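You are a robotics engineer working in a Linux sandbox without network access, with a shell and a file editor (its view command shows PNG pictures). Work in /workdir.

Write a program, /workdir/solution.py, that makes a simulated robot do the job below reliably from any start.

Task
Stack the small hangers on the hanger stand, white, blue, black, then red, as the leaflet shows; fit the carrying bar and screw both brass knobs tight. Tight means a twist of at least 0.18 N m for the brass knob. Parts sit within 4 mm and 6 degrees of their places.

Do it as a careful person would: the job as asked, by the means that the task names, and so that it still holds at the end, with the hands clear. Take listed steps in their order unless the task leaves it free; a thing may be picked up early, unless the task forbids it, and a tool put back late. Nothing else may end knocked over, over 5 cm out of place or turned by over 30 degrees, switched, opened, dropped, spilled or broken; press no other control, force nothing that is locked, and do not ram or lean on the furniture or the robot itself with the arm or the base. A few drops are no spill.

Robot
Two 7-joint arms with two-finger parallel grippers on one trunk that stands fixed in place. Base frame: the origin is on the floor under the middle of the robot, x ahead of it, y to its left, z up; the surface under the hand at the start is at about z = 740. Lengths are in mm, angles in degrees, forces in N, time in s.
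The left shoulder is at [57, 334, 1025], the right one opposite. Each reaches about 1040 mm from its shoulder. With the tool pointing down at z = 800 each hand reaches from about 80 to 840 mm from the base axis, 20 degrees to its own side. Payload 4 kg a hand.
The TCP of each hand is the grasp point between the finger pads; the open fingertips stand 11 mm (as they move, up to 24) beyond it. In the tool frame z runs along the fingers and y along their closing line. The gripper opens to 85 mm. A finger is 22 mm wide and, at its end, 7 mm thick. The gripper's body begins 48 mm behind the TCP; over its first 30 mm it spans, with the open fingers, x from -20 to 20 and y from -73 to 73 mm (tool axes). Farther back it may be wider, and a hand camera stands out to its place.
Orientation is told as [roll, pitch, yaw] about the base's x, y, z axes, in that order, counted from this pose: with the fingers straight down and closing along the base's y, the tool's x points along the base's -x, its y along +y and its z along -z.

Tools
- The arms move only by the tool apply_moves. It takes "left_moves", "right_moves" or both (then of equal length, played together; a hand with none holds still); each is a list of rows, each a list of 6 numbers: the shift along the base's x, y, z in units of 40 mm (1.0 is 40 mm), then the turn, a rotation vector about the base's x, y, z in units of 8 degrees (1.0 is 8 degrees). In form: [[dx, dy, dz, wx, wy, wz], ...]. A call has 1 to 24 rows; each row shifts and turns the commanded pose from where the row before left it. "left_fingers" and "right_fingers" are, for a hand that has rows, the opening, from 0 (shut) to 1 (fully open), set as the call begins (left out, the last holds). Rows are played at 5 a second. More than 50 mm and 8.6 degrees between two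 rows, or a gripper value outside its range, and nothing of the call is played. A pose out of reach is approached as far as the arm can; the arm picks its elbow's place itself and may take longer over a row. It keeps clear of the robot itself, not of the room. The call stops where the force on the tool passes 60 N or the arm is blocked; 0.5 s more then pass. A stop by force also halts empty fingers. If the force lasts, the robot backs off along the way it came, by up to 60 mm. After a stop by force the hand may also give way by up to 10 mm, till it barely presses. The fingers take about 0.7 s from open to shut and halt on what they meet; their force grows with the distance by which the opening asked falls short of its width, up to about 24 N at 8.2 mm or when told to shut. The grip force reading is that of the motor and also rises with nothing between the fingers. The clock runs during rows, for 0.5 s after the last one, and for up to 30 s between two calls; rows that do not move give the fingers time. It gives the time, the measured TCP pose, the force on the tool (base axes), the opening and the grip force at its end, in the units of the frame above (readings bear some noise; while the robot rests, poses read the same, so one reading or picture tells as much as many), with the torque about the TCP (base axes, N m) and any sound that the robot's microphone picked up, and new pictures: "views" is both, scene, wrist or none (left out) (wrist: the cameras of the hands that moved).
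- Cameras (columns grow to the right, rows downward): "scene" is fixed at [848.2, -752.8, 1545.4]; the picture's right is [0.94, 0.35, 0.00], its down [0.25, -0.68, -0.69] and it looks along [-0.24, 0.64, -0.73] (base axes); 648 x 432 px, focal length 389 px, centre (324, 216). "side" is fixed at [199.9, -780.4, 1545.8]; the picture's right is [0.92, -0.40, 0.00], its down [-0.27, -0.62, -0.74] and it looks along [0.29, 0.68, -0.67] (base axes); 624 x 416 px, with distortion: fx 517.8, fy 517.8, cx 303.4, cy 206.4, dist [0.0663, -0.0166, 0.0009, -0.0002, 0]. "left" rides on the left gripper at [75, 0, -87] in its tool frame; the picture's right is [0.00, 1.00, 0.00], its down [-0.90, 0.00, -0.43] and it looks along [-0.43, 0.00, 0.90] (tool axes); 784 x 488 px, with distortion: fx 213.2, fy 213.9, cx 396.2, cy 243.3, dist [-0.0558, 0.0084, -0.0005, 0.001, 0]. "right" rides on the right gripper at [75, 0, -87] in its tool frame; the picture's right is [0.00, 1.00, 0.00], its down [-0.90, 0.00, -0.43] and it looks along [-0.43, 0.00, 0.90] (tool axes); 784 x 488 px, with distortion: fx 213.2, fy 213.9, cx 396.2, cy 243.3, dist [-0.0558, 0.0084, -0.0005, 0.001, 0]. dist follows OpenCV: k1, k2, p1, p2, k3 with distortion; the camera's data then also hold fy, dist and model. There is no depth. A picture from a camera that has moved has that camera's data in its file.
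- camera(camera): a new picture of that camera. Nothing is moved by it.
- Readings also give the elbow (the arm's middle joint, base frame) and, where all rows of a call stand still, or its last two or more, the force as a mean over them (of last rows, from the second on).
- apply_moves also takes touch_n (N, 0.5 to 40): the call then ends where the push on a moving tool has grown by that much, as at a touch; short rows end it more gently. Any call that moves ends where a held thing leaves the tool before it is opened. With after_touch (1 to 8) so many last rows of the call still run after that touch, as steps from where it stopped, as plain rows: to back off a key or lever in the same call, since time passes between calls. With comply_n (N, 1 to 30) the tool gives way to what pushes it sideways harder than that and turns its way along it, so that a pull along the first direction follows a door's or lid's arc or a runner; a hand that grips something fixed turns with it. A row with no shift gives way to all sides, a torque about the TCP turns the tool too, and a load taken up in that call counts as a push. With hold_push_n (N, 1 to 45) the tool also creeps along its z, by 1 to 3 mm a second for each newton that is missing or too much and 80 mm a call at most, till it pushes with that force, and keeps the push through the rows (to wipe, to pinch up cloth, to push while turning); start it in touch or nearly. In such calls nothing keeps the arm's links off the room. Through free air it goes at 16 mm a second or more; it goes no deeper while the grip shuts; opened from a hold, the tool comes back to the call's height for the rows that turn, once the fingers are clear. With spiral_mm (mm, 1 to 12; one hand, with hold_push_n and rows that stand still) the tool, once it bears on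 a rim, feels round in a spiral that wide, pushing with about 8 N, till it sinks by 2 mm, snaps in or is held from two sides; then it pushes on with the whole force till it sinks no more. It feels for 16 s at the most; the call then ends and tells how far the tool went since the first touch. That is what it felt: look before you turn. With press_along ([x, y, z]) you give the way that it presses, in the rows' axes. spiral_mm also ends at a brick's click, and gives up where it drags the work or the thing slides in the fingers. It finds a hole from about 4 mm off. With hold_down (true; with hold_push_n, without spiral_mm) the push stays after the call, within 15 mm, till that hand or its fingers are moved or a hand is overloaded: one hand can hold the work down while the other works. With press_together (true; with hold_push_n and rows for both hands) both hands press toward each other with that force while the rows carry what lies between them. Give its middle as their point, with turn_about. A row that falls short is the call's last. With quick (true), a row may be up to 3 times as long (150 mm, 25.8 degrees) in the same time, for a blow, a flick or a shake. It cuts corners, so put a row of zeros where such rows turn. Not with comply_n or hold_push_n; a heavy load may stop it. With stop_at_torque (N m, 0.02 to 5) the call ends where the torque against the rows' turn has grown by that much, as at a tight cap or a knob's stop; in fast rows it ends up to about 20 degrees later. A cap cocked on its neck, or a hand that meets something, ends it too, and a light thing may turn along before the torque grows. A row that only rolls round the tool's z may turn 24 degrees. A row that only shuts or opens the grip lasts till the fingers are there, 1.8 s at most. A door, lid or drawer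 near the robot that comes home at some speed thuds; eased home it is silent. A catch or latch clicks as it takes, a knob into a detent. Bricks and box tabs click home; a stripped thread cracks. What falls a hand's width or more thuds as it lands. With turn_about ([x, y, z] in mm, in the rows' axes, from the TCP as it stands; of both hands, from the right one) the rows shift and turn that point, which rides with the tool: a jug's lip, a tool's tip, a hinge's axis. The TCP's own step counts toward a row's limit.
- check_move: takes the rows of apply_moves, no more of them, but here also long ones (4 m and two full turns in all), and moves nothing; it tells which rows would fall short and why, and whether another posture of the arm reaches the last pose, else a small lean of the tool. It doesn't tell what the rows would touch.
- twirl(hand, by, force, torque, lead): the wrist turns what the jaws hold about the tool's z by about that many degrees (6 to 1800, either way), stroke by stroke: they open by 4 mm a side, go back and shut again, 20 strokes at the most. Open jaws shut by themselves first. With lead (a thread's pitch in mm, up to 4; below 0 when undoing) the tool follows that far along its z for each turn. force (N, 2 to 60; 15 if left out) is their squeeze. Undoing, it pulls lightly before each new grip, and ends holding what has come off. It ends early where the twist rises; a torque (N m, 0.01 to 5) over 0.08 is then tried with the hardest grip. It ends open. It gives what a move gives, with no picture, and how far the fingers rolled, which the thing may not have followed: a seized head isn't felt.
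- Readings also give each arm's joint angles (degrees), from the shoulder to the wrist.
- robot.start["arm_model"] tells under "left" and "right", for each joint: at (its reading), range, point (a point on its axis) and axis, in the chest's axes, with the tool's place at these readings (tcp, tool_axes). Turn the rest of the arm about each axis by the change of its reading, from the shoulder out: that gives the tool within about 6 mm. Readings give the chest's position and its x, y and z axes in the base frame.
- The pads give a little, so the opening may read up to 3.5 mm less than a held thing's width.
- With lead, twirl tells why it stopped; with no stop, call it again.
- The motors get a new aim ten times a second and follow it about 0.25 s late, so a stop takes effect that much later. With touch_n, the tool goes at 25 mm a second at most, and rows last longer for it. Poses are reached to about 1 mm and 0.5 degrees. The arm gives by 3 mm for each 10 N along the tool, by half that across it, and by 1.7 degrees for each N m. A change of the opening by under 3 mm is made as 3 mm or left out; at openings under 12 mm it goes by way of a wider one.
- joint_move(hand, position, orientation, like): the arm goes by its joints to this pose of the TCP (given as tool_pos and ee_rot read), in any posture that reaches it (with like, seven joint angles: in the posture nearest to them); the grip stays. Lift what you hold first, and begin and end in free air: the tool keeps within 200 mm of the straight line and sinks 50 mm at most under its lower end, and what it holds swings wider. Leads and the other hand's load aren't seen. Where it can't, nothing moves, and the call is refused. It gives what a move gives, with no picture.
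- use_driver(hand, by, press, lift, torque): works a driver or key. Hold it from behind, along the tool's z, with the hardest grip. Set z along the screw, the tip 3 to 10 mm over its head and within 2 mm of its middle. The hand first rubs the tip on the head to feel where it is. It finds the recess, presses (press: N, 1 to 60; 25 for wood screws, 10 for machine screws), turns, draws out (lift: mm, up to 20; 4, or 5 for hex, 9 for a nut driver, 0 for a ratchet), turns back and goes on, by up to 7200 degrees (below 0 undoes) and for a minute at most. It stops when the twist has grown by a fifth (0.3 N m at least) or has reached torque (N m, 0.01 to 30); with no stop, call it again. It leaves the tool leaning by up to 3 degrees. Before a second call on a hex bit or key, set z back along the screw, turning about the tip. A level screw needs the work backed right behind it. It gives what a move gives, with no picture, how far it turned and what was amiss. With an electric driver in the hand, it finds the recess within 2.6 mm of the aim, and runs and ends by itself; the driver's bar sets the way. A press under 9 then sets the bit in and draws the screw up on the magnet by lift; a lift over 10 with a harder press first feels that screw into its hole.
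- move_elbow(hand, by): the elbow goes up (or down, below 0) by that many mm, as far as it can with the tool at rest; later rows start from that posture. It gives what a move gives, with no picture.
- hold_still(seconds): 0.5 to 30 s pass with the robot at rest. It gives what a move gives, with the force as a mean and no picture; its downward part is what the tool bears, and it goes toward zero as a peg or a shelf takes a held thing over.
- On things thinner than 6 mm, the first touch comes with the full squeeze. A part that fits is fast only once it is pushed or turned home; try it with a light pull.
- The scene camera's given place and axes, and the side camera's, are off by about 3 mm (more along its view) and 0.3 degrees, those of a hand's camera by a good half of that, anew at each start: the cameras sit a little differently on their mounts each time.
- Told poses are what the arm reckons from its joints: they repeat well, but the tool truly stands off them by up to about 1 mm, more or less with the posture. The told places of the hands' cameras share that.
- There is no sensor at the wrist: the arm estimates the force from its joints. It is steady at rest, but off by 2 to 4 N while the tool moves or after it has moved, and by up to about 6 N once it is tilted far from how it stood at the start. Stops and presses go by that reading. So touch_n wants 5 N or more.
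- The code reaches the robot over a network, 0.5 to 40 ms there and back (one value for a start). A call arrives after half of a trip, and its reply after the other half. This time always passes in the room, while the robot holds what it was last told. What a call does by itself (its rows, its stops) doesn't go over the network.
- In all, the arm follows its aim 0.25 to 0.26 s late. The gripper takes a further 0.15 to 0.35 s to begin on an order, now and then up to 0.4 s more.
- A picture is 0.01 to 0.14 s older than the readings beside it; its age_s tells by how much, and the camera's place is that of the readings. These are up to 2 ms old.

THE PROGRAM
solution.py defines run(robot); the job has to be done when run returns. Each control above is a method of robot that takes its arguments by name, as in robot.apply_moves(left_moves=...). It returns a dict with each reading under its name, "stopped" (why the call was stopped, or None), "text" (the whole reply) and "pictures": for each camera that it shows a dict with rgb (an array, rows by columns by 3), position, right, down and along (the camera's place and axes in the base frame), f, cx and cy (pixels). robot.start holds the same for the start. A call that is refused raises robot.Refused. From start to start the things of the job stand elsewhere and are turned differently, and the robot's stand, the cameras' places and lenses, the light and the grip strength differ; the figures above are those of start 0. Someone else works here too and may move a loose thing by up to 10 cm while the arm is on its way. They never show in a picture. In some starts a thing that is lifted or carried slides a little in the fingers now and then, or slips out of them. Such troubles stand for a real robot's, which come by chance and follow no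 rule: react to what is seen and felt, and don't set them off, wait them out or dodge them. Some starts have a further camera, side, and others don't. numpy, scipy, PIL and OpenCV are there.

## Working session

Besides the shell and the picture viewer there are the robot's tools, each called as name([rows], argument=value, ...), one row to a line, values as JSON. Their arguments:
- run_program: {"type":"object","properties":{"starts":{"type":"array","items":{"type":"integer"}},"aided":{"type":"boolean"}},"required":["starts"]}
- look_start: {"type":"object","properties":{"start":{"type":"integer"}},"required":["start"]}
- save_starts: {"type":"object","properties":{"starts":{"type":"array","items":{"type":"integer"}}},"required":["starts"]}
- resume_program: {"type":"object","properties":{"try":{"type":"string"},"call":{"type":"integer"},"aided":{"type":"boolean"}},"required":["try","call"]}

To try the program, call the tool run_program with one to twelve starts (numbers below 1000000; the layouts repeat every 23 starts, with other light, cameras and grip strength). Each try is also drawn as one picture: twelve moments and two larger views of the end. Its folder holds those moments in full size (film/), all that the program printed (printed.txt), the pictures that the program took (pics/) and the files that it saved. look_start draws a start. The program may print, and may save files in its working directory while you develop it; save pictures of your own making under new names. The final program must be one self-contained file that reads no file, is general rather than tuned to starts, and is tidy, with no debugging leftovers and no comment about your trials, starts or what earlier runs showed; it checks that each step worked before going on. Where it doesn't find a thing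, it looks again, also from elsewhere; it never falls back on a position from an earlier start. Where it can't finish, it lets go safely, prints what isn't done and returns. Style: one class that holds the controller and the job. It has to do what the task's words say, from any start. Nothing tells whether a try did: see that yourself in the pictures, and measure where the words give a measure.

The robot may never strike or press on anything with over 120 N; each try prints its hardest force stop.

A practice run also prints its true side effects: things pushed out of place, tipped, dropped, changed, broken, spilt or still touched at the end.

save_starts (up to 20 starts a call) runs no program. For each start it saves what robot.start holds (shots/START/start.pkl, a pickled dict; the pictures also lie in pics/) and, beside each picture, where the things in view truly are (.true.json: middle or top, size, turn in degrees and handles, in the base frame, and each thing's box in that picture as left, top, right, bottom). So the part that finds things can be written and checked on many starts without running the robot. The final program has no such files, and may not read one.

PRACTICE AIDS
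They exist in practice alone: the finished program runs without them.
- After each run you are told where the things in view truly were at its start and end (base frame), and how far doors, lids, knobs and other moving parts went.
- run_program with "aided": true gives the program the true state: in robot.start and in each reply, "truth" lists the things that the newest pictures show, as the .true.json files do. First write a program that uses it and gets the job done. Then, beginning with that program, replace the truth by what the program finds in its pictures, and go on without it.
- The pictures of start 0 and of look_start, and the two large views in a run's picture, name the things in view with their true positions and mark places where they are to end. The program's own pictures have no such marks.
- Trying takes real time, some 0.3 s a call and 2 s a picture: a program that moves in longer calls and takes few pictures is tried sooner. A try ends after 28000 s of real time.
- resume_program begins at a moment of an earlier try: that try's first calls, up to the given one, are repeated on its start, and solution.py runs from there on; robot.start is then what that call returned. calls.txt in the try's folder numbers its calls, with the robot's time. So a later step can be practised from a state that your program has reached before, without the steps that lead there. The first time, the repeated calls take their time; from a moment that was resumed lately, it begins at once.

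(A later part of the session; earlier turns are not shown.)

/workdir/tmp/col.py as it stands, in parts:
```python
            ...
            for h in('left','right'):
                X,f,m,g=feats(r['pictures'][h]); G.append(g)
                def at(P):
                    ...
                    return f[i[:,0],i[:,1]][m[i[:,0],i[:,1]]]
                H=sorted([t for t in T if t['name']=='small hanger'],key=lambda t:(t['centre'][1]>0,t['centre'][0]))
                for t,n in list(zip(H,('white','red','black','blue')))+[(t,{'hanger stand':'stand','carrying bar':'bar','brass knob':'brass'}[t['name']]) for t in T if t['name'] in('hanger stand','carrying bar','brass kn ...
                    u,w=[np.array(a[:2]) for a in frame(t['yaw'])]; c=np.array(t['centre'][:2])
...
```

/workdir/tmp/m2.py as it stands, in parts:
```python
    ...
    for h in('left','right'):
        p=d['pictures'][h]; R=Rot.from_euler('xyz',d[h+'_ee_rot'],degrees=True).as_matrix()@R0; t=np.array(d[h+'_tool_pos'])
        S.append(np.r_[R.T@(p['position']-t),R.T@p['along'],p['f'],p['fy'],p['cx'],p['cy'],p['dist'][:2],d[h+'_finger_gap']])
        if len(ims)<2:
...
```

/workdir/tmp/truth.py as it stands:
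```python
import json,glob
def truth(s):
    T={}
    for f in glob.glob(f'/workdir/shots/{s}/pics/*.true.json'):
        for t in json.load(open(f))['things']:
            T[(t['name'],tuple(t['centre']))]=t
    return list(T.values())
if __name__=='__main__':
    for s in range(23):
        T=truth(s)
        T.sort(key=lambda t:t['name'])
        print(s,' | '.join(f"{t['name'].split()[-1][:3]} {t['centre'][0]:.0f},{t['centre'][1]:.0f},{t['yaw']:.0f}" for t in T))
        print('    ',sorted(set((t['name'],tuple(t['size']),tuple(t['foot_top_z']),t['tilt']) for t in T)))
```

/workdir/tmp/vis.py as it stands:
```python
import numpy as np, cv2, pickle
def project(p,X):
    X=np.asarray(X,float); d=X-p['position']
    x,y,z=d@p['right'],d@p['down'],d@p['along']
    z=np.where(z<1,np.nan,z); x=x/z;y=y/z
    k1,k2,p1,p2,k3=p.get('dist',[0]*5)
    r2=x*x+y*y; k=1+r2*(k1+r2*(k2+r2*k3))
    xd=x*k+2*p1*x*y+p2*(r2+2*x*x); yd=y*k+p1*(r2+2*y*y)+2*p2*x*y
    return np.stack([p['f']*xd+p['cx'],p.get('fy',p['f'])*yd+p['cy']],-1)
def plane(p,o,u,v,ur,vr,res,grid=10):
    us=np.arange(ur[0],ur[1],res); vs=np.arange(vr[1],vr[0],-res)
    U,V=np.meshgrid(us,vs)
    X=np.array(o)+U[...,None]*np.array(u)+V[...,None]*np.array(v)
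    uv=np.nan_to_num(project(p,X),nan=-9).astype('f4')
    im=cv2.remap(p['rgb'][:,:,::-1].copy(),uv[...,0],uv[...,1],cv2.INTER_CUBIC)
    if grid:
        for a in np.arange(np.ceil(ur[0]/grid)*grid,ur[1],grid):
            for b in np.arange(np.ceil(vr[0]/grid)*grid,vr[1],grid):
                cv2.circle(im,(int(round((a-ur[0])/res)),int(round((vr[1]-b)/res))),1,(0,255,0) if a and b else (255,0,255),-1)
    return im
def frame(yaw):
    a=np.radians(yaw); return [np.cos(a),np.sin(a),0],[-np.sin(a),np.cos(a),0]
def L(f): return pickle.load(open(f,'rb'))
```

View /workdir/tmp/a.png

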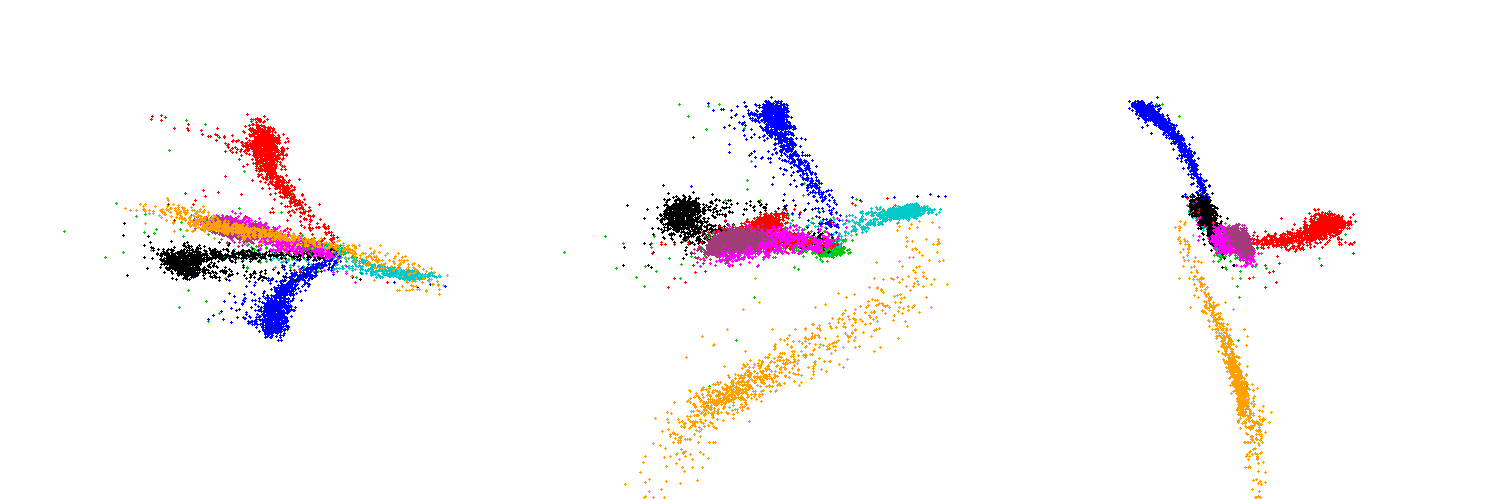

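```bash
cd /workdir; mkdir -p src; cat > src/a_head.py <<'E'
"""Builds the hanger caddy: four hangers on the stand, the carrying bar, two brass knobs screwed tight.

Lengths are in mm and angles in degrees. A frame is a 4 x 4 matrix. A hand's pose is the vector
(x, y, z, roll, pitch, yaw), with the yaw unwrapped. A part's frame has its origin on the underside, midway
between the posts, holes or corners, x along that line and y toward the hook or the stand's apex.
"""
import itertools

import cv2
import numpy as np
from scipy import fft
from scipy.spatial.transform import Rotation

HANDS = ('left', 'right')
HANGERS = ('white', 'blue', 'black', 'red')
KNOBS = ('first knob', 'second knob')

TABLE = 740.0
POST = 122.0                    # posts, holes and hanger corners lie this far from the middle
PLATE, SHOULDER, STUD = 20.0, 95.0, 121.0       # heights on the stand
HEIGHT = {'hanger': 10.0, 'bar': 13.0, 'knob': 23.0, 'stand': PLATE}

CELL = 3.0                      # of the map of the table
MAP_X, MAP_Y = np.arange(200, 1010, CELL), np.arange(-660, 780, CELL)

# The mix of red, green and blue (in units of the table's) that is higher inside a part than around it.
CONTRAST = {'white': (0, 0, 1), 'blue': (-1, 0, .6), 'black': (-1, 0, 0), 'red': (1, -1.6, 0),
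            'wood': (0, -1, 0), 'brass': (.4, .4, -1.2)}


class Caddy:
    """The controller and the job."""

E
cat > src/b_geom.py <<'E'
    # ------------------------------------------------------------------ frames and shapes

    @staticmethod
    def frame(x=0.0, y=0.0, z=0.0, roll=0.0, pitch=0.0, yaw=0.0):
        f = np.eye(4)
        f[:3, :3] = Rotation.from_euler('xyz', [roll, pitch, yaw], degrees=True).as_matrix()
        f[:3, 3] = x, y, z
        return f

    @classmethod
    def tool(cls, pose):
        """The tool's frame at a hand pose."""
        return cls.frame(*pose) @ np.diag([-1.0, 1.0, -1.0, 1.0])

    @staticmethod
    def place(f, points):
        return np.asarray(points, float) @ f[:3, :3].T + f[:3, 3]

    @staticmethod
    def heading(f):
        return np.degrees(np.arctan2(f[1, 0], f[0, 0]))

    @staticmethod
    def lean(f):
        return np.degrees(np.arccos(np.clip(f[2, 2], -1, 1)))

    @staticmethod
    def wrap(angle):
        return (angle + 180) % 360 - 180

    @staticmethod
    def kind(name):
        return 'hanger' if name in HANGERS else 'knob' if name in KNOBS else name

    @staticmethod
    def colour(name):
        return name if name in HANGERS else 'brass' if name in KNOBS else 'wood'

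    @classmethod
    def make_shapes(cls):
        """For each kind of part: its flat outline (rim, normals, distance field) and its round bodies."""
        def arc(x, y, r, start, end):
            a = np.radians(np.linspace(start, end, 2 + int(abs(end - start) / 15)))
            return np.c_[x + r * np.cos(a), y + r * np.sin(a)]

        def body(x, *profile):
            return np.concatenate([np.c_[arc(x, 0, r, 0, 360), np.full(26, z)] for r, z in profile])

        outlines = {
            'hanger': [np.r_[arc(POST, 0, 17, -90, 66), [(19.7, 64.4), (4, 78), (4, 92)], arc(0, 114, 24, -35, 200),
                             arc(0, 114, 16, 200, -25), [(-4, 96), (-4, 78), (-19.7, 64.4)],
                             arc(-POST, 0, 17, 114, 270)],
                       np.r_[arc(POST, 0, 9, 66, -90), arc(-POST, 0, 9, 270, 114), [(-19.5, 56), (19.5, 56)]]],
            'bar': [np.array([(138, -13), (138, 13), (-138, 13), (-138, -13.0)]),
                    arc(POST, 0, 5, 360, 15), arc(-POST, 0, 5, 360, 15)],
            'stand': [np.r_[arc(133, -16, 10, -90, 0), [(143, 20), (30, 82), (-30, 82), (-143, 20)],
                            arc(-133, -16, 10, 180, 270)]],
            'knob': [arc(0, 0, 14, 0, 345)],
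            'leaflet': [np.array([(210, 0), (210, 200), (-210, 200), (-210, 0.0)])]}
        bodies = {'stand': [body(x, (r, low), (r, high)) for x in (POST, -POST)
                            for r, low, high in ((8, PLATE, SHOULDER - 2), (4, SHOULDER, STUD))],
                  'knob': [body(0, (14, 0), (14, 18), (12, 20), (8, 22), (3, 23))]}
        shapes = {}
        for kind, loops in outlines.items():
            rim, normals = [], []
            for loop in loops:
                for a, b in zip(loop, np.roll(loop, -1, 0)):
                    length = np.linalg.norm(b - a)
                    n = max(1, round(length / 3))
                    rim.append(a + (np.arange(n)[:, None] + .5) / n * (b - a))
                    normals.append(np.tile([b[1] - a[1], a[0] - b[0]], (n, 1)) / length)
            solid = np.zeros((1001, 1001), np.uint8)
            cv2.fillPoly(solid, [np.round((loop[:, ::-1] + 250) * 32).astype(np.int32) for loop in loops], 1, shift=4)
            field = (cv2.distanceTransform(1 - solid, cv2.DIST_L2, 5) - cv2.distanceTransform(solid, cv2.DIST_L2, 5)) / 2
            shapes[kind] = dict(rim=np.concatenate(rim), normals=np.concatenate(normals), field=field,
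                                bodies=bodies.get(kind, []))
        return shapes

    def flat_distance(self, kind, xy):
        """How far points lie outside a part's outline, in its own plane."""
        near = np.clip(xy, -250, 250)
        i = np.round((near + 250) * 2).astype(int)
        return self.shapes[kind]['field'][i[..., 0], i[..., 1]] + np.abs(xy - near).max(-1)

    def distance(self, name, f, points):
        """About how far points lie from the part with frame f; below 0 inside it."""
        p, kind = (points - f[:3, 3]) @ f[:3, :3], self.kind(name)
        x, y, z = p[..., 0], p[..., 1], p[..., 2]
        if kind == 'leaflet':
            return np.maximum.reduce([.45 * z - .89 * y, np.abs(x) - 215, z - 270])
        d = np.maximum(self.flat_distance(kind, p[..., :2]), np.maximum(-z, z - HEIGHT[kind]))
        if kind == 'stand':
            r = np.hypot(np.abs(x) - POST, y)
            d = np.minimum.reduce([d, np.maximum(r - 8, z - SHOULDER), np.maximum(r - 4, z - STUD)])
        return d

E
cat > src/c_see.py <<'E'
    # ------------------------------------------------------------------ seeing

    @staticmethod
    def project(view, points):
        """Pixel coordinates of points; far outside the picture for those behind or beside the camera."""
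        c = (points - view['frame'][:3, 3]) @ view['frame'][:3, :3]
        depth = np.maximum(c[..., 2], 1e-3)
        x, y = np.clip(c[..., 0] / depth, -4, 4), np.clip(c[..., 1] / depth, -4, 4)
        k1, k2, p1, p2, k3 = view['dist']
        r2 = x * x + y * y
        k = 1 + r2 * (k1 + r2 * (k2 + r2 * k3))
        return np.stack([view['f'] * (x * k + 2 * p1 * x * y + p2 * (r2 + 2 * x * x)) + view['cx'],
                         view['fy'] * (y * k + p1 * (r2 + 2 * y * y) + 2 * p2 * x * y) + view['cy']], -1)

    @staticmethod
    def sample(image, uv, how=cv2.INTER_LINEAR):
        uv = np.clip(uv, -9, 9999).astype(np.float32)
        return cv2.remap(image, uv[..., 0], uv[..., 1], how)

    @staticmethod
    def camera_frame(picture):
        f = np.eye(4)
        f[:3] = np.c_[picture['right'], picture['down'], picture['along'], picture['position']]
        return f

    @staticmethod
    def read_pose(reply, hand):
        return np.r_[reply[hand + '_tool_pos'], reply[hand + '_ee_rot']].astype(float)

    def make_view(self, reply, hand):
        """A hand's picture with its camera frame, its colours in units of the table's, and its usable pixels."""
        view = {k: v for k, v in reply['pictures'][hand].items() if k in ('f', 'fy', 'cx', 'cy', 'dist')}
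        view['tool'] = self.tool(self.read_pose(reply, hand))
        view['frame'] = view['tool'] @ self.mount[hand]
        rgb = reply['pictures'][hand]['rgb'].astype(np.float32) + 8
        free = np.zeros(rgb.shape[:2], np.uint8)
        free[3:-3, 3:-3] = 1
        inner = .0041 * reply[hand + '_finger_gap']
        half = np.array([(inner - .015, .07), (inner + .15, .07), (inner + .19, .29), (1.4 * inner + .38, .29),
                         (1.9, 1.2), (0, 1.2), (0, .6), (inner - .015, .6)])
        for side in (1, -1):
            cv2.fillPoly(free, [np.int32(half * (side * view['f'], view['fy']) + (view['cx'], view['cy']))], 0)
        view['free'] = free

        cells = np.stack(np.broadcast_arrays(MAP_X[:, None], MAP_Y, TABLE + 9), -1)
        uv, ray = self.project(view, cells), view['frame'][:3, 3] - cells
        reach = np.linalg.norm(ray, axis=-1)
        seen = (self.sample(free, uv, cv2.INTER_NEAREST) > 0) & (ray[..., 2] > .35 * reach)
        flat = self.sample(rgb, uv) + 1e-3
        middle = seen & (np.abs(cells[..., 1]) < 520) & (np.abs(cells[..., 0] - 560) < 290)
        table = np.median(flat[middle], 0) if middle.sum() > 500 else np.median(rgb[free > 0], 0)
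        view['rgb'] = cv2.GaussianBlur(rgb / table, (0, 0), .6)
        log = np.log(flat / table)
        tone = np.stack([log.mean(-1), log[..., 0] - log[..., 1], log[..., 2] - log[..., 1]], -1)
        bare = np.float32(seen * np.exp(-((tone / (.35, .07, .1)) ** 2).sum(-1)))
        light = cv2.blur(tone * bare[..., None], (41, 41)) / (cv2.blur(bare, (41, 41))[..., None] + .03)
        view['tone'], view['weight'] = tone - light, seen * (200 * ray[..., 2] / reach ** 2) ** 3
        return view

    @staticmethod
    def colour_map(views, colour):
        """For each cell of the table: 1 where it shows this colour, -1 where it doesn't, 0 where it isn't seen."""
        def ramp(v, low, high):
            return np.clip((v - low) / (high - low), 0, 1)

        total = weight = 0
        for view in views:
            light, red, blue = view['tone'].transpose(2, 0, 1)
            like = {'red': ramp(red, .25, .42), 'blue': ramp(blue - red, .55, .85), 'brass': ramp(-blue, .25, .55),
                    'white': ramp(np.minimum(light + blue - red, 3 * light + .3), .25, .55),
                    'paper': ramp(blue - red, .12, .28)}
            like['black'] = ramp(1.5 * blue - light - 2 * red, .5, .9) * (1 - like['blue'])
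            like['wood'] = ramp(2 * red + blue - light, .25, .5) * (1 - like['red']) * (1 - like['blue'])
            total, weight = total + (2 * like[colour] - 1) * view['weight'], weight + view['weight']
        return total / (weight + 1e-5)

    def match(self, kind, evidence, allowed=None, headings=None):
        """The flat frame at which a part's outline best explains the map, and how well (1 at best)."""
        if headings is None:
            headings = {'knob': [0], 'bar': range(-180, 0, 3)}.get(kind, range(-180, 180, 3))
        n = {'knob': 10, 'leaflet': 78}.get(kind, 55)
        grid = np.stack(np.meshgrid(*[np.arange(n, -n - 1, -1) * CELL] * 2, indexing='ij'), -1)
        size = [fft.next_fast_len(s + n, True) for s in evidence.shape]
        spectrum = fft.rfft2(np.float32(evidence), size)
        best = (-1, None)
        for heading in headings:
            xy = grid @ self.frame(yaw=heading)[:2, :2]
            d = self.flat_distance(kind, xy)
            used = xy[..., 1] < (20 if kind == 'leaflet' else np.inf)
            inside, outside = used & (d < 0) & (d > -15), used & (d > 5) & (d < 14)
            pattern = np.float32(inside / inside.sum() - outside / outside.sum()) / 2
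            score = fft.irfft2(spectrum * fft.rfft2(pattern, size), size)[n:n + len(MAP_X), n:n + len(MAP_Y)]
            score = score if allowed is None else score * allowed
            i, j = np.unravel_index(score.argmax(), score.shape)
            if score[i, j] > best[0]:
                best = (score[i, j], self.frame(MAP_X[i], MAP_Y[j], TABLE, yaw=heading))
        return best[1], best[0]

    def hull_edges(self, view, f, body):
        """Points on the silhouette of a convex body (in its frame) and their outward normals in the picture."""
        uv = self.project(view, self.place(f, body))
        ring = cv2.convexHull(np.float32(uv), returnPoints=False).ravel()
        points, normals = [], []
        for a, b in zip(ring, np.roll(ring, -1)):
            step = uv[b] - uv[a]
            length = np.linalg.norm(step) + 1e-6
            n = int(np.clip(length / 2 + .7, 0, 40))
            points.append(body[a] + (np.arange(n)[:, None] + .5) / max(n, 1) * (body[b] - body[a]))
            normals.append(np.tile([step[1], -step[0]], (n, 1)) / length)
        return np.concatenate(points), np.concatenate(normals)

    def visible_edges(self, name, f, view, others):
        """The part's edges that the view shows: points in its frame, normals in the picture, colour contrast."""
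        kind, colour = self.kind(name), self.colour(name)
        shape, eye = self.shapes[kind], view['frame'][:3, 3]
        groups = [(*self.hull_edges(view, f, body), CONTRAST[colour] if kind == 'knob' else (0, 0, 0))
                  for body in shape['bodies']]
        if kind != 'knob':
            rim, out = shape['rim'], shape['normals']
            own_eye = (eye - f[:3, 3]) @ f[:3, :3]
            at_foot = (((own_eye[:2] - rim) * out).sum(1) > 0) & (colour != 'white')
            points = np.c_[rim, np.where((own_eye[2] > 0) & at_foot, 0, HEIGHT[kind])]
            along = np.c_[-out[:, 1], out[:, 0], np.zeros(len(out))]
            step = self.project(view, self.place(f, points + along / 2)) - self.project(view, self.place(f, points))
            normals = step[:, ::-1] * (-1, 1) * np.sign(own_eye[2])
            groups.append((points, normals / (np.linalg.norm(normals, axis=1)[:, None] + 1e-9), CONTRAST[colour]))
        points, normals = (np.concatenate([g[i] for g in groups]) for i in (0, 1))
        contrast = np.concatenate([np.tile(np.float32(g[2]), (len(g[0]), 1)) for g in groups])
        world = self.place(f, points)
        keep = self.sample(view['free'], self.project(view, world)[None], cv2.INTER_NEAREST)[0] > 0
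        ray = eye - world
        reach = np.linalg.norm(ray, axis=1)[:, None]
        sight = world[:, None] + (ray / reach)[:, None] * np.minimum(np.arange(3, 260, 3), reach)[..., None]
        if kind != 'knob':
            keep &= self.distance(name, f, sight).min(1) > -1
        for other, frame in others.items():
            keep &= self.distance(other, frame, sight[:, 1:]).min(1) > 2
        return points[keep], normals[keep], contrast[keep]

    def edge_offsets(self, view, uv, normals, contrast, radius):
        """How far along each normal the picture's edge lies from the model's, in pixels, and how clear it is."""
        t = np.arange(-2 * radius - 2, 2 * radius + 2.1, .5)
        colours = self.sample(view['rgb'], uv[:, None] + t[:, None] * normals[:, None], cv2.INTER_CUBIC)
        drop = colours[:, :-3] - colours[:, 3:]
        t = t[:-3] + .75
        strength = np.where(contrast.any(1)[:, None], (drop * contrast[:, None]).sum(-1),
                            np.linalg.norm(drop * (1, 1, 1.4), axis=-1) / 2)
        left, mid, right = strength[:, :-2], strength[:, 1:-1], strength[:, 2:]
        peak = (mid >= left) & (mid > right) * 1.0 if False else (mid >= left) & (mid > right)
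        k = (peak * np.sqrt(np.clip(mid, 0, .25)) * np.exp(-(t[1:-1] / radius) ** 2 / 2)).argmax(1)
        left, mid, right, peak = (a[np.arange(len(k)), k] for a in (left, mid, right, peak))
        offset = t[k + 1] + .25 * (right - left) / np.maximum(2 * mid - left - right, 1e-6) * peak
        return offset, peak * np.clip((mid - .02) / .06, 0, 1)

    def align(self, views, edges, start, prior, spread, pivot=(0, 0, 0), radii=(5, 4, 3, 2, 1.5, 1.5, 1.5)):
        """Moves a frame till the model's edges lie on the pictures'.

        edges(frame, view) gives the edges. The frame stays within about `spread` (three shifts and three turns
        about `pivot`, in its own axes) of `prior`. Returns it, the count of edges that agree and their share.
        """
        to_pivot, from_pivot = self.frame(*pivot), self.frame(*-np.array(pivot, float))
        nudges = [to_pivot @ self.frame(*d) @ from_pivot for d in np.eye(6) * .1]
        f, found, agree, total = start, None, 0, 0
        for step, radius in enumerate(radii):
            if step % 3 == 0:
                found = [(view, *edges(f, view)) for view in views]
            rows, offsets, clear = [np.zeros((0, 6))], [np.zeros(0)], [np.zeros(0)]
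            for view, points, normals, contrast in found:
                if len(points):
                    uv = self.project(view, self.place(f, points))
                    moved = np.stack([self.project(view, self.place(f @ n, points)) for n in nudges], 1)
                    rows.append(((moved - uv[:, None]) * normals[:, None]).sum(-1) / .1)
                    offset, weight = self.edge_offsets(view, uv, normals, contrast, radius)
                    offsets.append(offset)
                    clear.append(weight)
            rows, offsets, clear = np.concatenate(rows), np.concatenate(offsets), np.concatenate(clear)
            off = from_pivot @ np.linalg.inv(prior) @ f @ to_pivot
            off = np.r_[off[:3, 3], Rotation.from_matrix(off[:3, :3]).as_rotvec(degrees=True)]
            stiff, change, rest = 1 / np.square(spread), np.zeros(6), offsets
            for scale in (radius, radius / 2, radius / 3):
                w = clear / (1 + (rest / scale) ** 2) ** 2 / 2
                change = np.linalg.solve(rows.T @ (rows * w[:, None]) + np.diag(stiff), rows.T @ (w * offsets) - stiff * off)
                rest = offsets - rows @ change
            f = f @ to_pivot @ self.frame(*change) @ from_pivot
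            agree, total = (clear * np.exp(-(rest / 1.2) ** 4)).sum(), len(rest)
        return f, agree, agree / max(total, 1)

    def fit(self, name, prior, views, spread, others, starts=None, **how):
        """The best of the alignments of a part that begin at `starts`."""
        def edges(f, view):
            return self.visible_edges(name, f, view, others)

        others = {k: v for k, v in others.items() if k != name}
        fits = [self.align(views, edges, start, prior, spread, **how) for start in starts or [prior]]
        return max(fits, key=lambda result: result[1] * result[2])

E
sed -i 's/        peak = (mid >= left) & (mid > right) \* 1.0 if False else (mid >= left) & (mid > right)/        peak = (mid >= left) \& (mid > right)/' src/c_see.py
cat > tmp/off.py <<'E'
import sys,time; sys.path.insert(0,'/workdir/tmp')
from vis import L
from truth import truth
import glob
exec(''.join(open(f).read() for f in sorted(glob.glob('/workdir/src/[a-y]_*.py'))))
np.set_printoptions(precision=2,suppress=True,linewidth=170)
def blank():
    c=Caddy.__new__(Caddy); c.shapes=c.make_shapes()
    m=np.eye(4); a=np.arcsin(.430); m[:3]=np.c_[[0,1,0],[-np.cos(a),0,-np.sin(a)],[-np.sin(a),0,np.cos(a)],[75.1,0,-87.5]]
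    c.mount={'left':m.copy(),'right':m.copy()}; return c
def true_frames(T):
    F={}
    H=sorted([t for t in T if t['name']=='small hanger'],key=lambda t:(t['centre'][1]>0,t['centre'][0]))
    for t,n in zip(H,('white','red','black','blue')): F[n]=Caddy.frame(*t['centre'][:2],740,yaw=t['yaw'])@Caddy.frame(0,-60.5)
    K=list(KNOBS)
    for t in T:
        f=Caddy.frame(*t['centre'][:2],740,yaw=t['yaw'])
        if t['name']=='hanger stand': F['stand']=f@Caddy.frame(0,-28)
        if t['name']=='carrying bar': F['bar']=f
        if t['name']=='brass knob' and K: F[K.pop(0)]=f
    return F
def asreply(p,h='right'):
    return {'pictures':{h:p},h+'_tool_pos':p['tool'][0],h+'_ee_rot':p['tool'][1],h+'_finger_gap':p['tool'][2]}
def draw(c,view,items,others={},z=1,im=None):
    if im is None:
        im=np.uint8(np.clip(view['rgb']*[170,130,90],0,255))[:,:,::-1].copy(); im[view['free']==0,0]+=60
        im=cv2.resize(im,None,fx=z,fy=z,interpolation=cv2.INTER_CUBIC)
    for n,f in items.items():
        p,nr,co=c.visible_edges(n,f,view,{k:v for k,v in others.items() if k!=n})
        if not len(p): continue
        uv=c.project(view,c.place(f,p)); o,w=c.edge_offsets(view,uv,nr,co,1.5)
        for q,a,b in zip(uv,o,w):
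            cv2.circle(im,tuple(np.int32((q+.5)*z)),0 if z<2 else 1,(0,255,0) if b>.5 and abs(a)<1 else (0,0,255),-1)
    return im
E
cat > tmp/t1.py <<'E'
exec(open('/workdir/tmp/off.py').read())
c=blank()
for s in map(int,sys.argv[1:]):
    t0=time.time()
    V=[c.make_view(L(f'runs/012_start{s}/{v}.pkl'),h) for v in('v1','v2') for h in HANDS]
    F=true_frames(truth(s)); o=[]
    for n in HANGERS+('stand','bar','first knob'):
        f,sc=c.match(c.kind(n),c.colour_map(V,c.colour(n)))
        g,cnt,sh=c.fit(n,f,V,(8,8,2,.1,.1,4),{})
        if n in KNOBS: n=min(KNOBS,key=lambda k:np.linalg.norm(F[k][:3,3]-f[:3,3]))
        d=g[:3,3]-F[n][:3,3]; da=(c.heading(g)-c.heading(F[n])+90)%180-90
        o.append(f'{n[:3]} {sc:.2f} {sh:.2f} {d[0]:.0f},{d[1]:.0f},{d[2]:.0f}'+('' if n in KNOBS else f'/{da:.0f}'))
    print(s,' | '.join(o),f'{time.time()-t0:.0f}s')
E
python3 tmp/t1.py $(seq 0 22)
```

```text
0 whi 0.86 0.82 1,0,-4/-0 | blu 0.93 0.85 3,1,-4/0 | bla 0.94 0.81 1,2,-4/0 | red 0.90 0.78 2,1,-4/-0 | sta 0.79 0.77 3,0,-5/0 | bar 0.95 0.84 3,1,-4/-0 | sec 0.84 0.68 1,-1,-0 2s
1 whi 0.86 0.93 1,0,-3/-0 | blu 0.95 0.86 1,0,-1/-0 | bla 0.92 0.90 1,1,-2/-0 | red 0.88 0.90 2,-0,-2/0 | sta 0.80 0.78 2,1,-3/-0 | bar 0.97 0.84 2,1,-2/0 | sec 0.91 0.65 2,-1,-3 2s
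2 whi 0.87 0.96 -0,1,-2/-1 | blu 0.82 0.86 2,1,-5/-0 | bla 0.96 0.88 0,-1,-2/0 | red 0.90 0.88 -2,1,-3/-0 | sta 0.85 0.72 1,-0,-5/-0 | bar 0.94 0.81 1,-1,-5/0 | fir 0.92 0.65 1,1,-2 2s
3 whi 0.89 0.91 -1,0,-3/-0 | blu 0.84 0.93 1,1,-3/-0 | bla 0.95 0.84 -0,3,-3/-0 | red 0.90 0.92 1,-1,-3/0 | sta 0.80 0.70 -0,1,-3/0 | bar 0.95 0.87 1,2,-4/0 | fir 0.94 0.55 0,-1,-3 1s
4 whi 0.89 0.70 -4,-1,0/-0 | blu 0.89 0.64 -0,-3,-1/0 | bla 0.86 0.56 -1,-1,-2/-0 | red 0.91 0.81 -6,-0,1/-0 | sta 0.90 0.63 1,-3,-3/0 | bar 0.89 0.53 -7,-1,3/-0 | sec 0.82 0.64 -2,1,1 1s
5 whi 0.91 0.82 -4,5,7/0 | blu 0.97 0.92 -6,-5,4/-0 | bla 0.88 0.85 -1,-1,4/0 | red 0.93 0.74 1,3,-2/-0 | sta 0.84 0.58 -1,2,-1/1 | bar 0.95 0.81 0,3,-2/1 | fir 0.79 0.46 -4,-3,0 2s
6 whi 0.88 0.90 1,2,1/1 | blu 0.94 0.94 0,1,0/-0 | bla 0.96 0.86 0,1,1/0 | red 0.96 0.94 0,-0,2/0 | sta 0.89 0.79 1,0,0/-0 | bar 0.97 0.86 1,-0,0/0 | fir 0.77 0.74 1,-1,-0 2s
7 whi 0.95 0.90 -1,1,-0/-1 | blu 0.92 0.89 -3,-2,0/0 | bla 0.96 0.90 -2,-3,2/0 | red 0.94 0.81 -2,1,-0/-0 | sta 0.90 0.69 0,1,-2/1 | bar 0.94 0.84 0,-0,-2/0 | sec 0.91 0.61 1,1,-1 2s
8 whi 0.88 0.81 0,-2,-2/0 | blu 0.93 0.69 -1,0,3/-0 | bla 0.91 0.67 -0,2,-5/0 | red 0.86 0.74 1,-2,-3/-1 | sta 0.75 0.69 1,-0,-4/0 | bar 0.87 0.65 -3,2,4/-0 | sec 0.94 0.62 1,-1,-2 1s
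9 whi 0.95 0.79 0,2,0/0 | blu 0.98 0.92 -1,-2,0/1 | bla 0.96 0.85 -1,-1,2/0 | red 0.96 0.88 -1,1,2/-0 | sta 0.91 0.67 1,2,-2/0 | bar 0.93 0.84 -2,-1,1/-0 | fir 0.73 0.66 -2,-1,0 1s
10 whi 0.96 0.90 -1,-0,-2/-1 | blu 0.97 0.87 1,-1,-1/0 | bla 0.91 0.83 1,-0,-2/0 | red 0.95 0.92 1,-1,-3/-0 | sta 0.87 0.79 2,-0,-3/0 | bar 0.90 0.87 1,-1,-2/0 | sec 0.87 0.65 -0,2,0 2s
11 whi 0.85 0.75 -1,0,-6/-0 | blu 0.86 0.80 -3,1,-0/0 | bla 0.93 0.74 -2,-4,5/-0 | red 0.96 0.64 -3,4,-2/0 | sta 0.89 0.62 -1,3,-2/-0 | bar 0.95 0.80 -0,3,-2/-0 | fir 0.84 0.47 -0,1,1 2s
12 whi 0.86 0.76 1,-2,-5/1 | blu 0.90 0.59 -2,-2,1/0 | bla 0.91 0.68 -3,-0,0/1 | red 0.93 0.66 -0,2,-3/-0 | sta 0.87 0.63 0,-0,0/0 | bar 0.88 0.53 1,3,-2/-1 | sec 0.87 0.55 1,1,-1 1s
13 whi 0.85 0.93 -1,-0,-2/-0 | blu 0.95 0.65 4,3,-7/-0 | bla 0.88 0.79 2,-1,3/-1 | red 0.92 0.89 -0,-1,-2/-0 | sta 0.80 0.65 0,-0,-3/-0 | bar 0.92 0.72 -1,1,1/-0 | fir 0.88 0.65 -0,1,-1 2s
14 whi 0.89 0.89 1,1,-1/0 | blu 0.90 0.92 -3,-1,3/0 | bla 0.91 0.90 -2,2,0/0 | red 0.91 0.86 -1,1,-0/-0 | sta 0.86 0.75 -0,2,0/-0 | bar 0.94 0.85 -1,2,0/0 | sec 0.80 0.72 -1,2,1 2s
15 whi 0.83 0.92 -4,-1,2/-0 | blu 0.97 0.77 -0,-1,0/-0 | bla 0.89 0.79 0,0,-1/0 | red 0.98 0.84 -6,-0,4/-0 | sta 0.77 0.68 -2,0,2/-0 | bar 0.87 0.80 4,-4,-6/-0 | sec 0.88 0.68 -2,0,2 2s
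16 whi 0.89 0.81 -1,-4,-2/-0 | blu 0.94 0.88 -1,0,-1/0 | bla 0.91 0.92 -1,-1,-1/0 | red 0.94 0.86 -1,-2,0/-0 | sta 0.85 0.74 1,-1,-2/0 | bar 0.94 0.86 0,-1,-2/-0 | sec 0.83 0.72 -1,-0,0 2s
17 whi 0.91 0.93 -0,-1,-2/-0 | blu 0.91 0.78 -1,0,2/-0 | bla 0.90 0.83 0,1,0/-0 | red 0.93 0.93 1,1,-1/-1 | sta 0.86 0.63 1,1,-2/-1 | bar 0.92 0.86 1,2,-0/0 | fir 0.91 0.71 0,0,-1 2s
18 whi 0.86 0.86 2,-1,-3/0 | blu 0.92 0.85 2,-2,1/-0 | bla 0.89 0.84 2,-3,1/-0 | red 0.83 0.88 1,0,-0/-0 | sta 0.88 0.73 3,-0,-1/-0 | bar 0.88 0.85 3,-1,-2/0 | fir 0.91 0.67 1,-1,-1 1s
19 whi 0.89 0.93 -2,-2,2/-0 | blu 0.87 0.64 3,-3,1/-1 | bla 0.89 0.80 3,-1,-6/-1 | red 0.91 0.68 -3,-1,1/-1 | sta 0.73 0.73 1,-4,-2/0 | bar 0.93 0.72 2,-2,-7/0 | sec 0.89 0.60 -0,-4,1 1s
20 whi 0.81 0.69 -0,1,4/0 | blu 0.96 0.87 -0,-3,2/0 | bla 0.90 0.84 0,-3,1/0 | red 0.88 0.64 -2,1,4/0 | sta 0.82 0.60 -0,-2,1/0 | bar 0.93 0.79 3,-6,-4/-0 | fir 0.77 0.64 -1,-3,1 1s
21 whi 0.90 0.70 2,-4,-7/-0 | blu 0.94 0.78 1,2,-3/-1 | bla 0.90 0.71 1,1,-5/0 | red 0.85 0.67 -1,-0,-3/-1 | sta 0.84 0.53 3,1,-4/0 | bar 0.91 0.74 -5,-2,3/0 | sec 0.89 0.59 -0,2,-0 1s
22 whi 0.78 0.87 -2,-1,8/0 | blu 0.91 0.77 -2,-7,4/1 | bla 0.95 0.88 -1,-4,2/0 | red 0.95 0.77 -4,-1,5/-0 | sta 0.83 0.63 0,-3,1/1 | bar 0.91 0.74 4,1,-3/-0 | sec 0.81 0.52 -2,-6,0 1s
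```

```bash
cd /workdir; cat > tmp/t2.py <<'E'
exec(open('/workdir/tmp/off.py').read())
c=blank()
T=[]
for s,h in((0,'right'),(5,'left'),(22,'left'),(7,'right')):
    V=[c.make_view(L(f),h) for f in (f'shots/{s}/start.pkl',f'runs/012_start{s}/v1.pkl',f'runs/012_start{s}/v2.pkl')]
    im=np.max([v['rgb'] for v in V],0)
    im=np.uint8(np.clip(im**.7*[190,170,150],0,255))[255:400,170:625,::-1]
    im=cv2.resize(im,None,fx=3.5,fy=3.5,interpolation=cv2.INTER_CUBIC)
    v=dict(V[0]); v['frame']=c.mount[h]
    for sg in(1,-1):
        for P in itertools.product((11,-11),(42.6*sg,50*sg),(11,-26)):
            q=(c.project(v,np.array(P,float))-[170,255]+.5)*3.5
            cv2.circle(im,tuple(np.int32(q)),2,(0,0,255),-1)
    T.append(im[:400])
cv2.imwrite('tmp/a.png',np.vstack(T[:3]))
E
python3 tmp/t2.py
```

```text
(no output)
```

View /workdir/tmp/a.png

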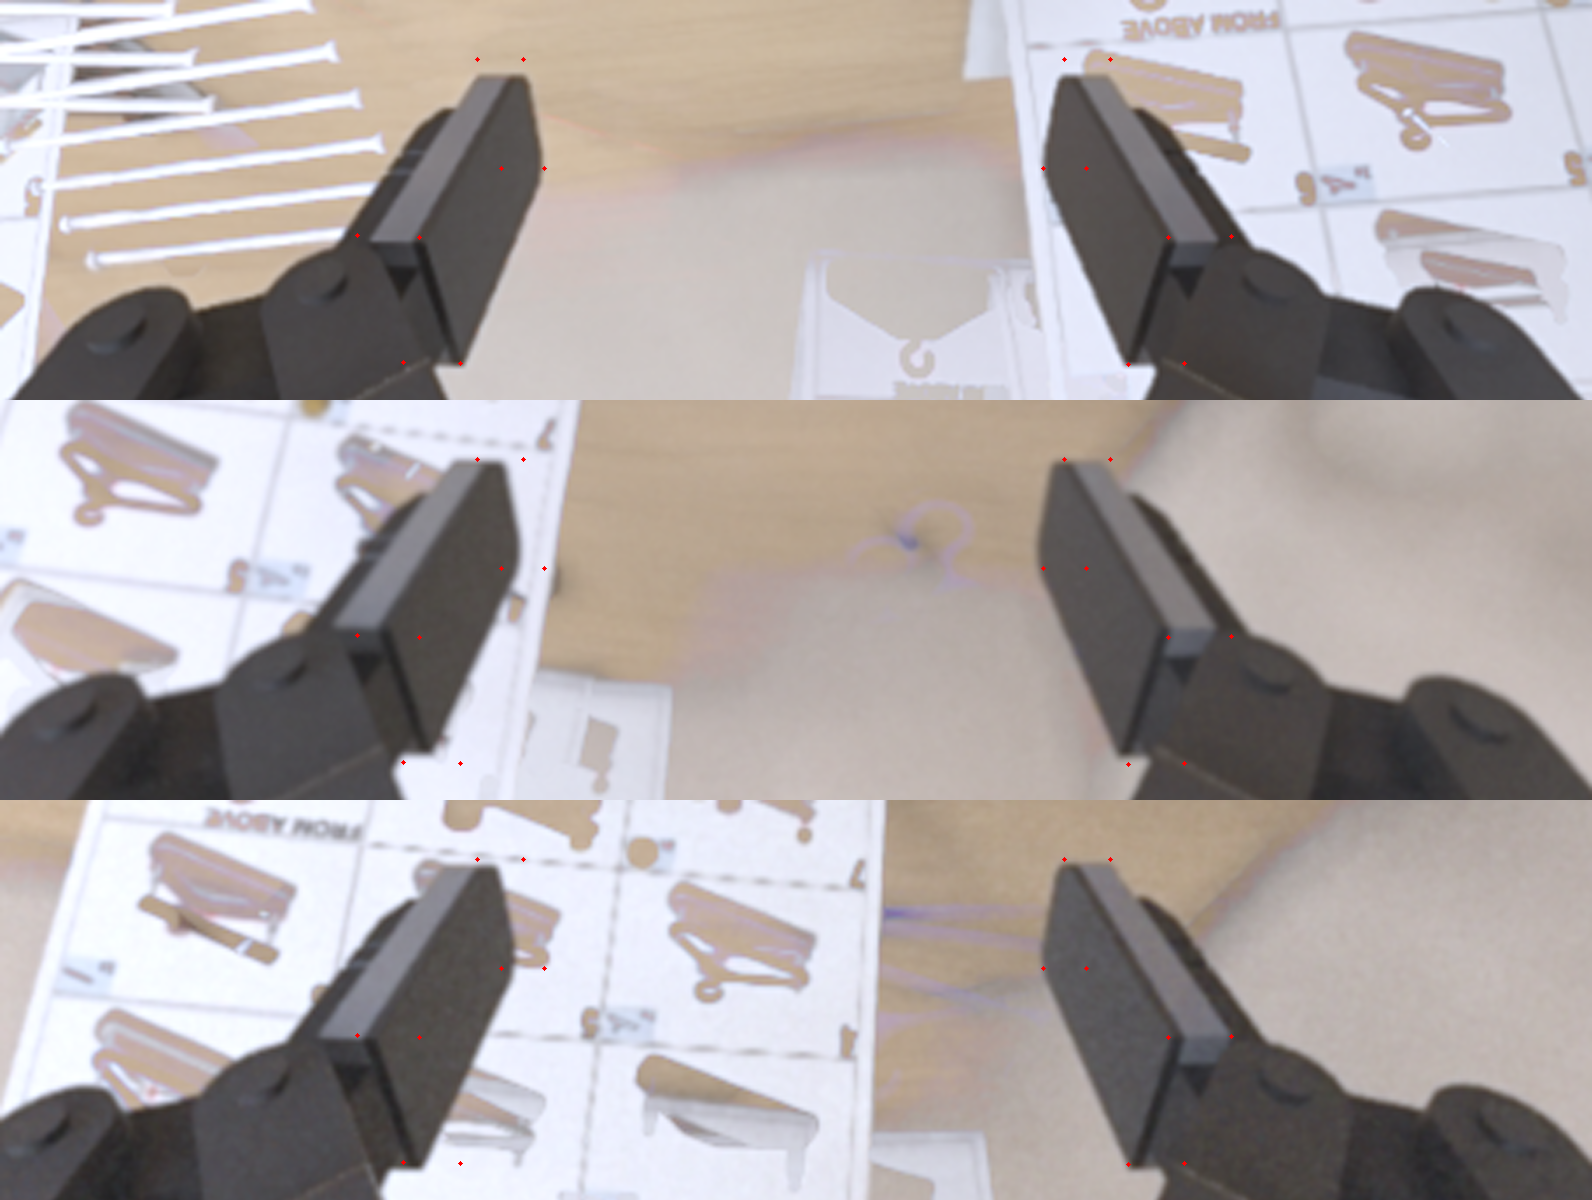

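```bash
cd /workdir; cat > tmp/t3.py <<'E'
exec(open('/workdir/tmp/off.py').read())
import pickle
from scipy.optimize import least_squares
c=blank(); nominal=c.mount['left'].copy()
out={}
for s in map(int,sys.argv[1:]):
    F=true_frames(truth(s)); names=[n for n in F if n not in KNOBS]
    V=[(h,c.make_view(L(f),h)) for f in (f'shots/{s}/start.pkl',f'runs/012_start{s}/v1.pkl',f'runs/012_start{s}/v2.pkl') for h in HANDS]
    def unpack(x):
        M={h:c.frame(*x[7*i:7*i+3])@nominal@c.frame(0,0,0,*x[7*i+3:7*i+6]) for i,h in enumerate(HANDS)}
        W=[]
        for h,v in V:
            w=dict(v); w['frame']=v['tool']@M[h]; k=1+x[7*HANDS.index(h)+6]/100; w['f']=v['f']*k; w['fy']=v['fy']*k; W.append(w)
        G={n:F[n]@c.frame(x[14+3*j],x[15+3*j],0,yaw=x[16+3*j]) for j,n in enumerate(names)}
        return W,G
    x=np.zeros(14+3*len(names)); sig=np.r_[[4,4,4,.5,.5,.5,1.5]*2,[.5,.5,.3]*len(names)]
    for rad in (5,4,3,2,1.5,1.5):
        W,G=unpack(x); obs=[]
        for i,w in enumerate(W):
            for n in names:
                p,nr,co=c.visible_edges(n,G[n],w,{k:v for k,v in G.items() if k!=n})
                if len(p)<5: continue
                uv=c.project(w,c.place(G[n],p)); o,wt=c.edge_offsets(w,uv,nr,co,rad)
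                obs.append((i,n,p,nr,(uv*nr).sum(1)+o,wt))
        def res(x):
            W,G=unpack(x)
            return np.concatenate([((c.project(W[i],c.place(G[n],p))*nr).sum(1)-t)*wt for i,n,p,nr,t,wt in obs])
        for it in range(2):
            r=res(x); J=np.stack([(res(x+d)-r)/.02 for d in np.eye(len(x))*.02],1)
            w=1/(1+(r/(rad/2))**2)**2/4
            x=x-np.linalg.solve(J.T@(J*w[:,None])+np.diag(1/sig**2),J.T@(w*r)+x/sig**2)
    print(s,x[:7],x[7:14],f'{np.median(np.abs(r)):.2f}')
    out[s]=x
pickle.dump(out,open(f'tmp/ba{sys.argv[1]}.pkl','wb'))
E
(python3 tmp/t3.py $(seq 0 11) > tmp/o1.txt &  python3 tmp/t3.py $(seq 12 22) > tmp/o2.txt; wait); cat tmp/o1.txt tmp/o2.txt
```

```text
0 [ 1.14 -1.62 -3.35 -0.04  0.02  0.03  0.07] [ 0.59  0.19  0.5   0.08  0.19 -0.   -0.32] 0.26
1 [ 1.98  0.04 -1.9  -0.01 -0.04 -0.1   0.05] [ 1.31  1.17 -0.69  0.02 -0.14  0.14 -0.17] 0.28
2 [ 1.18 -0.55 -2.4  -0.17  0.07 -0.12 -0.1 ] [ 0.16 -0.19 -3.28 -0.27  0.08 -0.1   0.05] 0.32
3 [-0.47 -1.47 -1.25 -0.04  0.05 -0.09 -0.28] [-0.32 -0.37 -2.76  0.01  0.11  0.02  0.23] 0.33
4 [-0.22  1.06 -0.14 -0.02  0.08 -0.15 -0.26] [-2.26  0.83  0.34 -0.28  0.09  0.08  0.47] 0.31
5 [-3.06  0.92  1.57  0.01  0.22 -0.12 -0.42] [-0.6  -0.7  -1.61 -0.07 -0.33  0.05 -0.14] 0.34
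6 [ 1.63 -0.24  0.49 -0.09 -0.05  0.07  0.28] [ 1.26 -0.61 -0.11 -0.01  0.07  0.06  0.41] 0.26
7 [-0.73  0.58 -2.65  0.02  0.01  0.21 -0.23] [-2.76  0.02  0.41  0.05  0.   -0.04 -0.36] 0.30
8 [-0.73 -1.38 -0.49  0.24 -0.02  0.01  0.3 ] [ 0.28  2.25 -2.86 -0.09  0.03  0.13  0.09] 0.27
9 [-1.69  0.65  1.27 -0.01 -0.02  0.03 -0.03] [ 0.66 -1.18 -1.64 -0.05 -0.07  0.03  0.05] 0.27
10 [-0.51  0.5  -0.21  0.24  0.03 -0.24 -0.44] [-0.61  1.14  0.59  0.05  0.05 -0.02 -0.41] 0.29
11 [-0.12  0.3  -3.35  0.03 -0.05 -0.12 -0.33] [-1.16 -2.01  3.49 -0.14  0.21  0.17  0.1 ] 0.29
12 [ 0.02 -0.05 -3.02 -0.24 -0.14  0.07  0.17] [ 0.44  1.09  1.25  0.1   0.13 -0.03  0.5 ] 0.28
13 [ 1.88 -0.59 -0.49 -0.06  0.05 -0.27  0.17] [-0.86 -0.61 -2.3  -0.05  0.25 -0.05 -0.03] 0.29
14 [-1.29 -0.99  0.28  0.01 -0.13  0.17 -0.06] [-0.7  -0.79 -0.66 -0.02  0.02  0.01  0.63] 0.27
15 [ 0.25 -0.63  1.28 -0.04  0.21 -0.12 -0.01] [-2.31  0.66  0.85 -0.13  0.19  0.01  0.48] 0.27
16 [ 0.95  0.5   2.08 -0.32 -0.13  0.05 -0.13] [ 0.35  2.49 -0.64 -0.12  0.02 -0.    0.4 ] 0.30
17 [ 1.26 -0.71 -0.83  0.05  0.03 -0.16 -0.07] [-2.57  0.65  1.03  0.2  -0.13  0.03 -0.5 ] 0.33
18 [ 0.05  2.21 -1.56  0.31  0.04  0.05 -0.64] [ 0.93  0.79 -1.23  0.03 -0.02 -0.17  0.02] 0.32
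19 [ 0.22  0.45 -0.86  0.33  0.39 -0.22  0.21] [-0.32  1.32 -2.38 -0.12  0.33 -0.16  0.19] 0.29
20 [ 0.84  2.33  0.5  -0.03  0.1   0.05  0.1 ] [-0.24  2.01 -1.54 -0.15 -0.14 -0.15  0.19] 0.29
21 [ 0.82 -0.86 -3.01  0.12  0.05  0.05 -0.31] [-0.42  1.43 -1.69 -0.3  -0.01 -0.08  0.13] 0.29
22 [-2.84  1.6   2.59  0.02  0.26  0.04  0.19] [ 0.31  0.76  1.2  -0.04  0.16 -0.2  -0.07] 0.27
```

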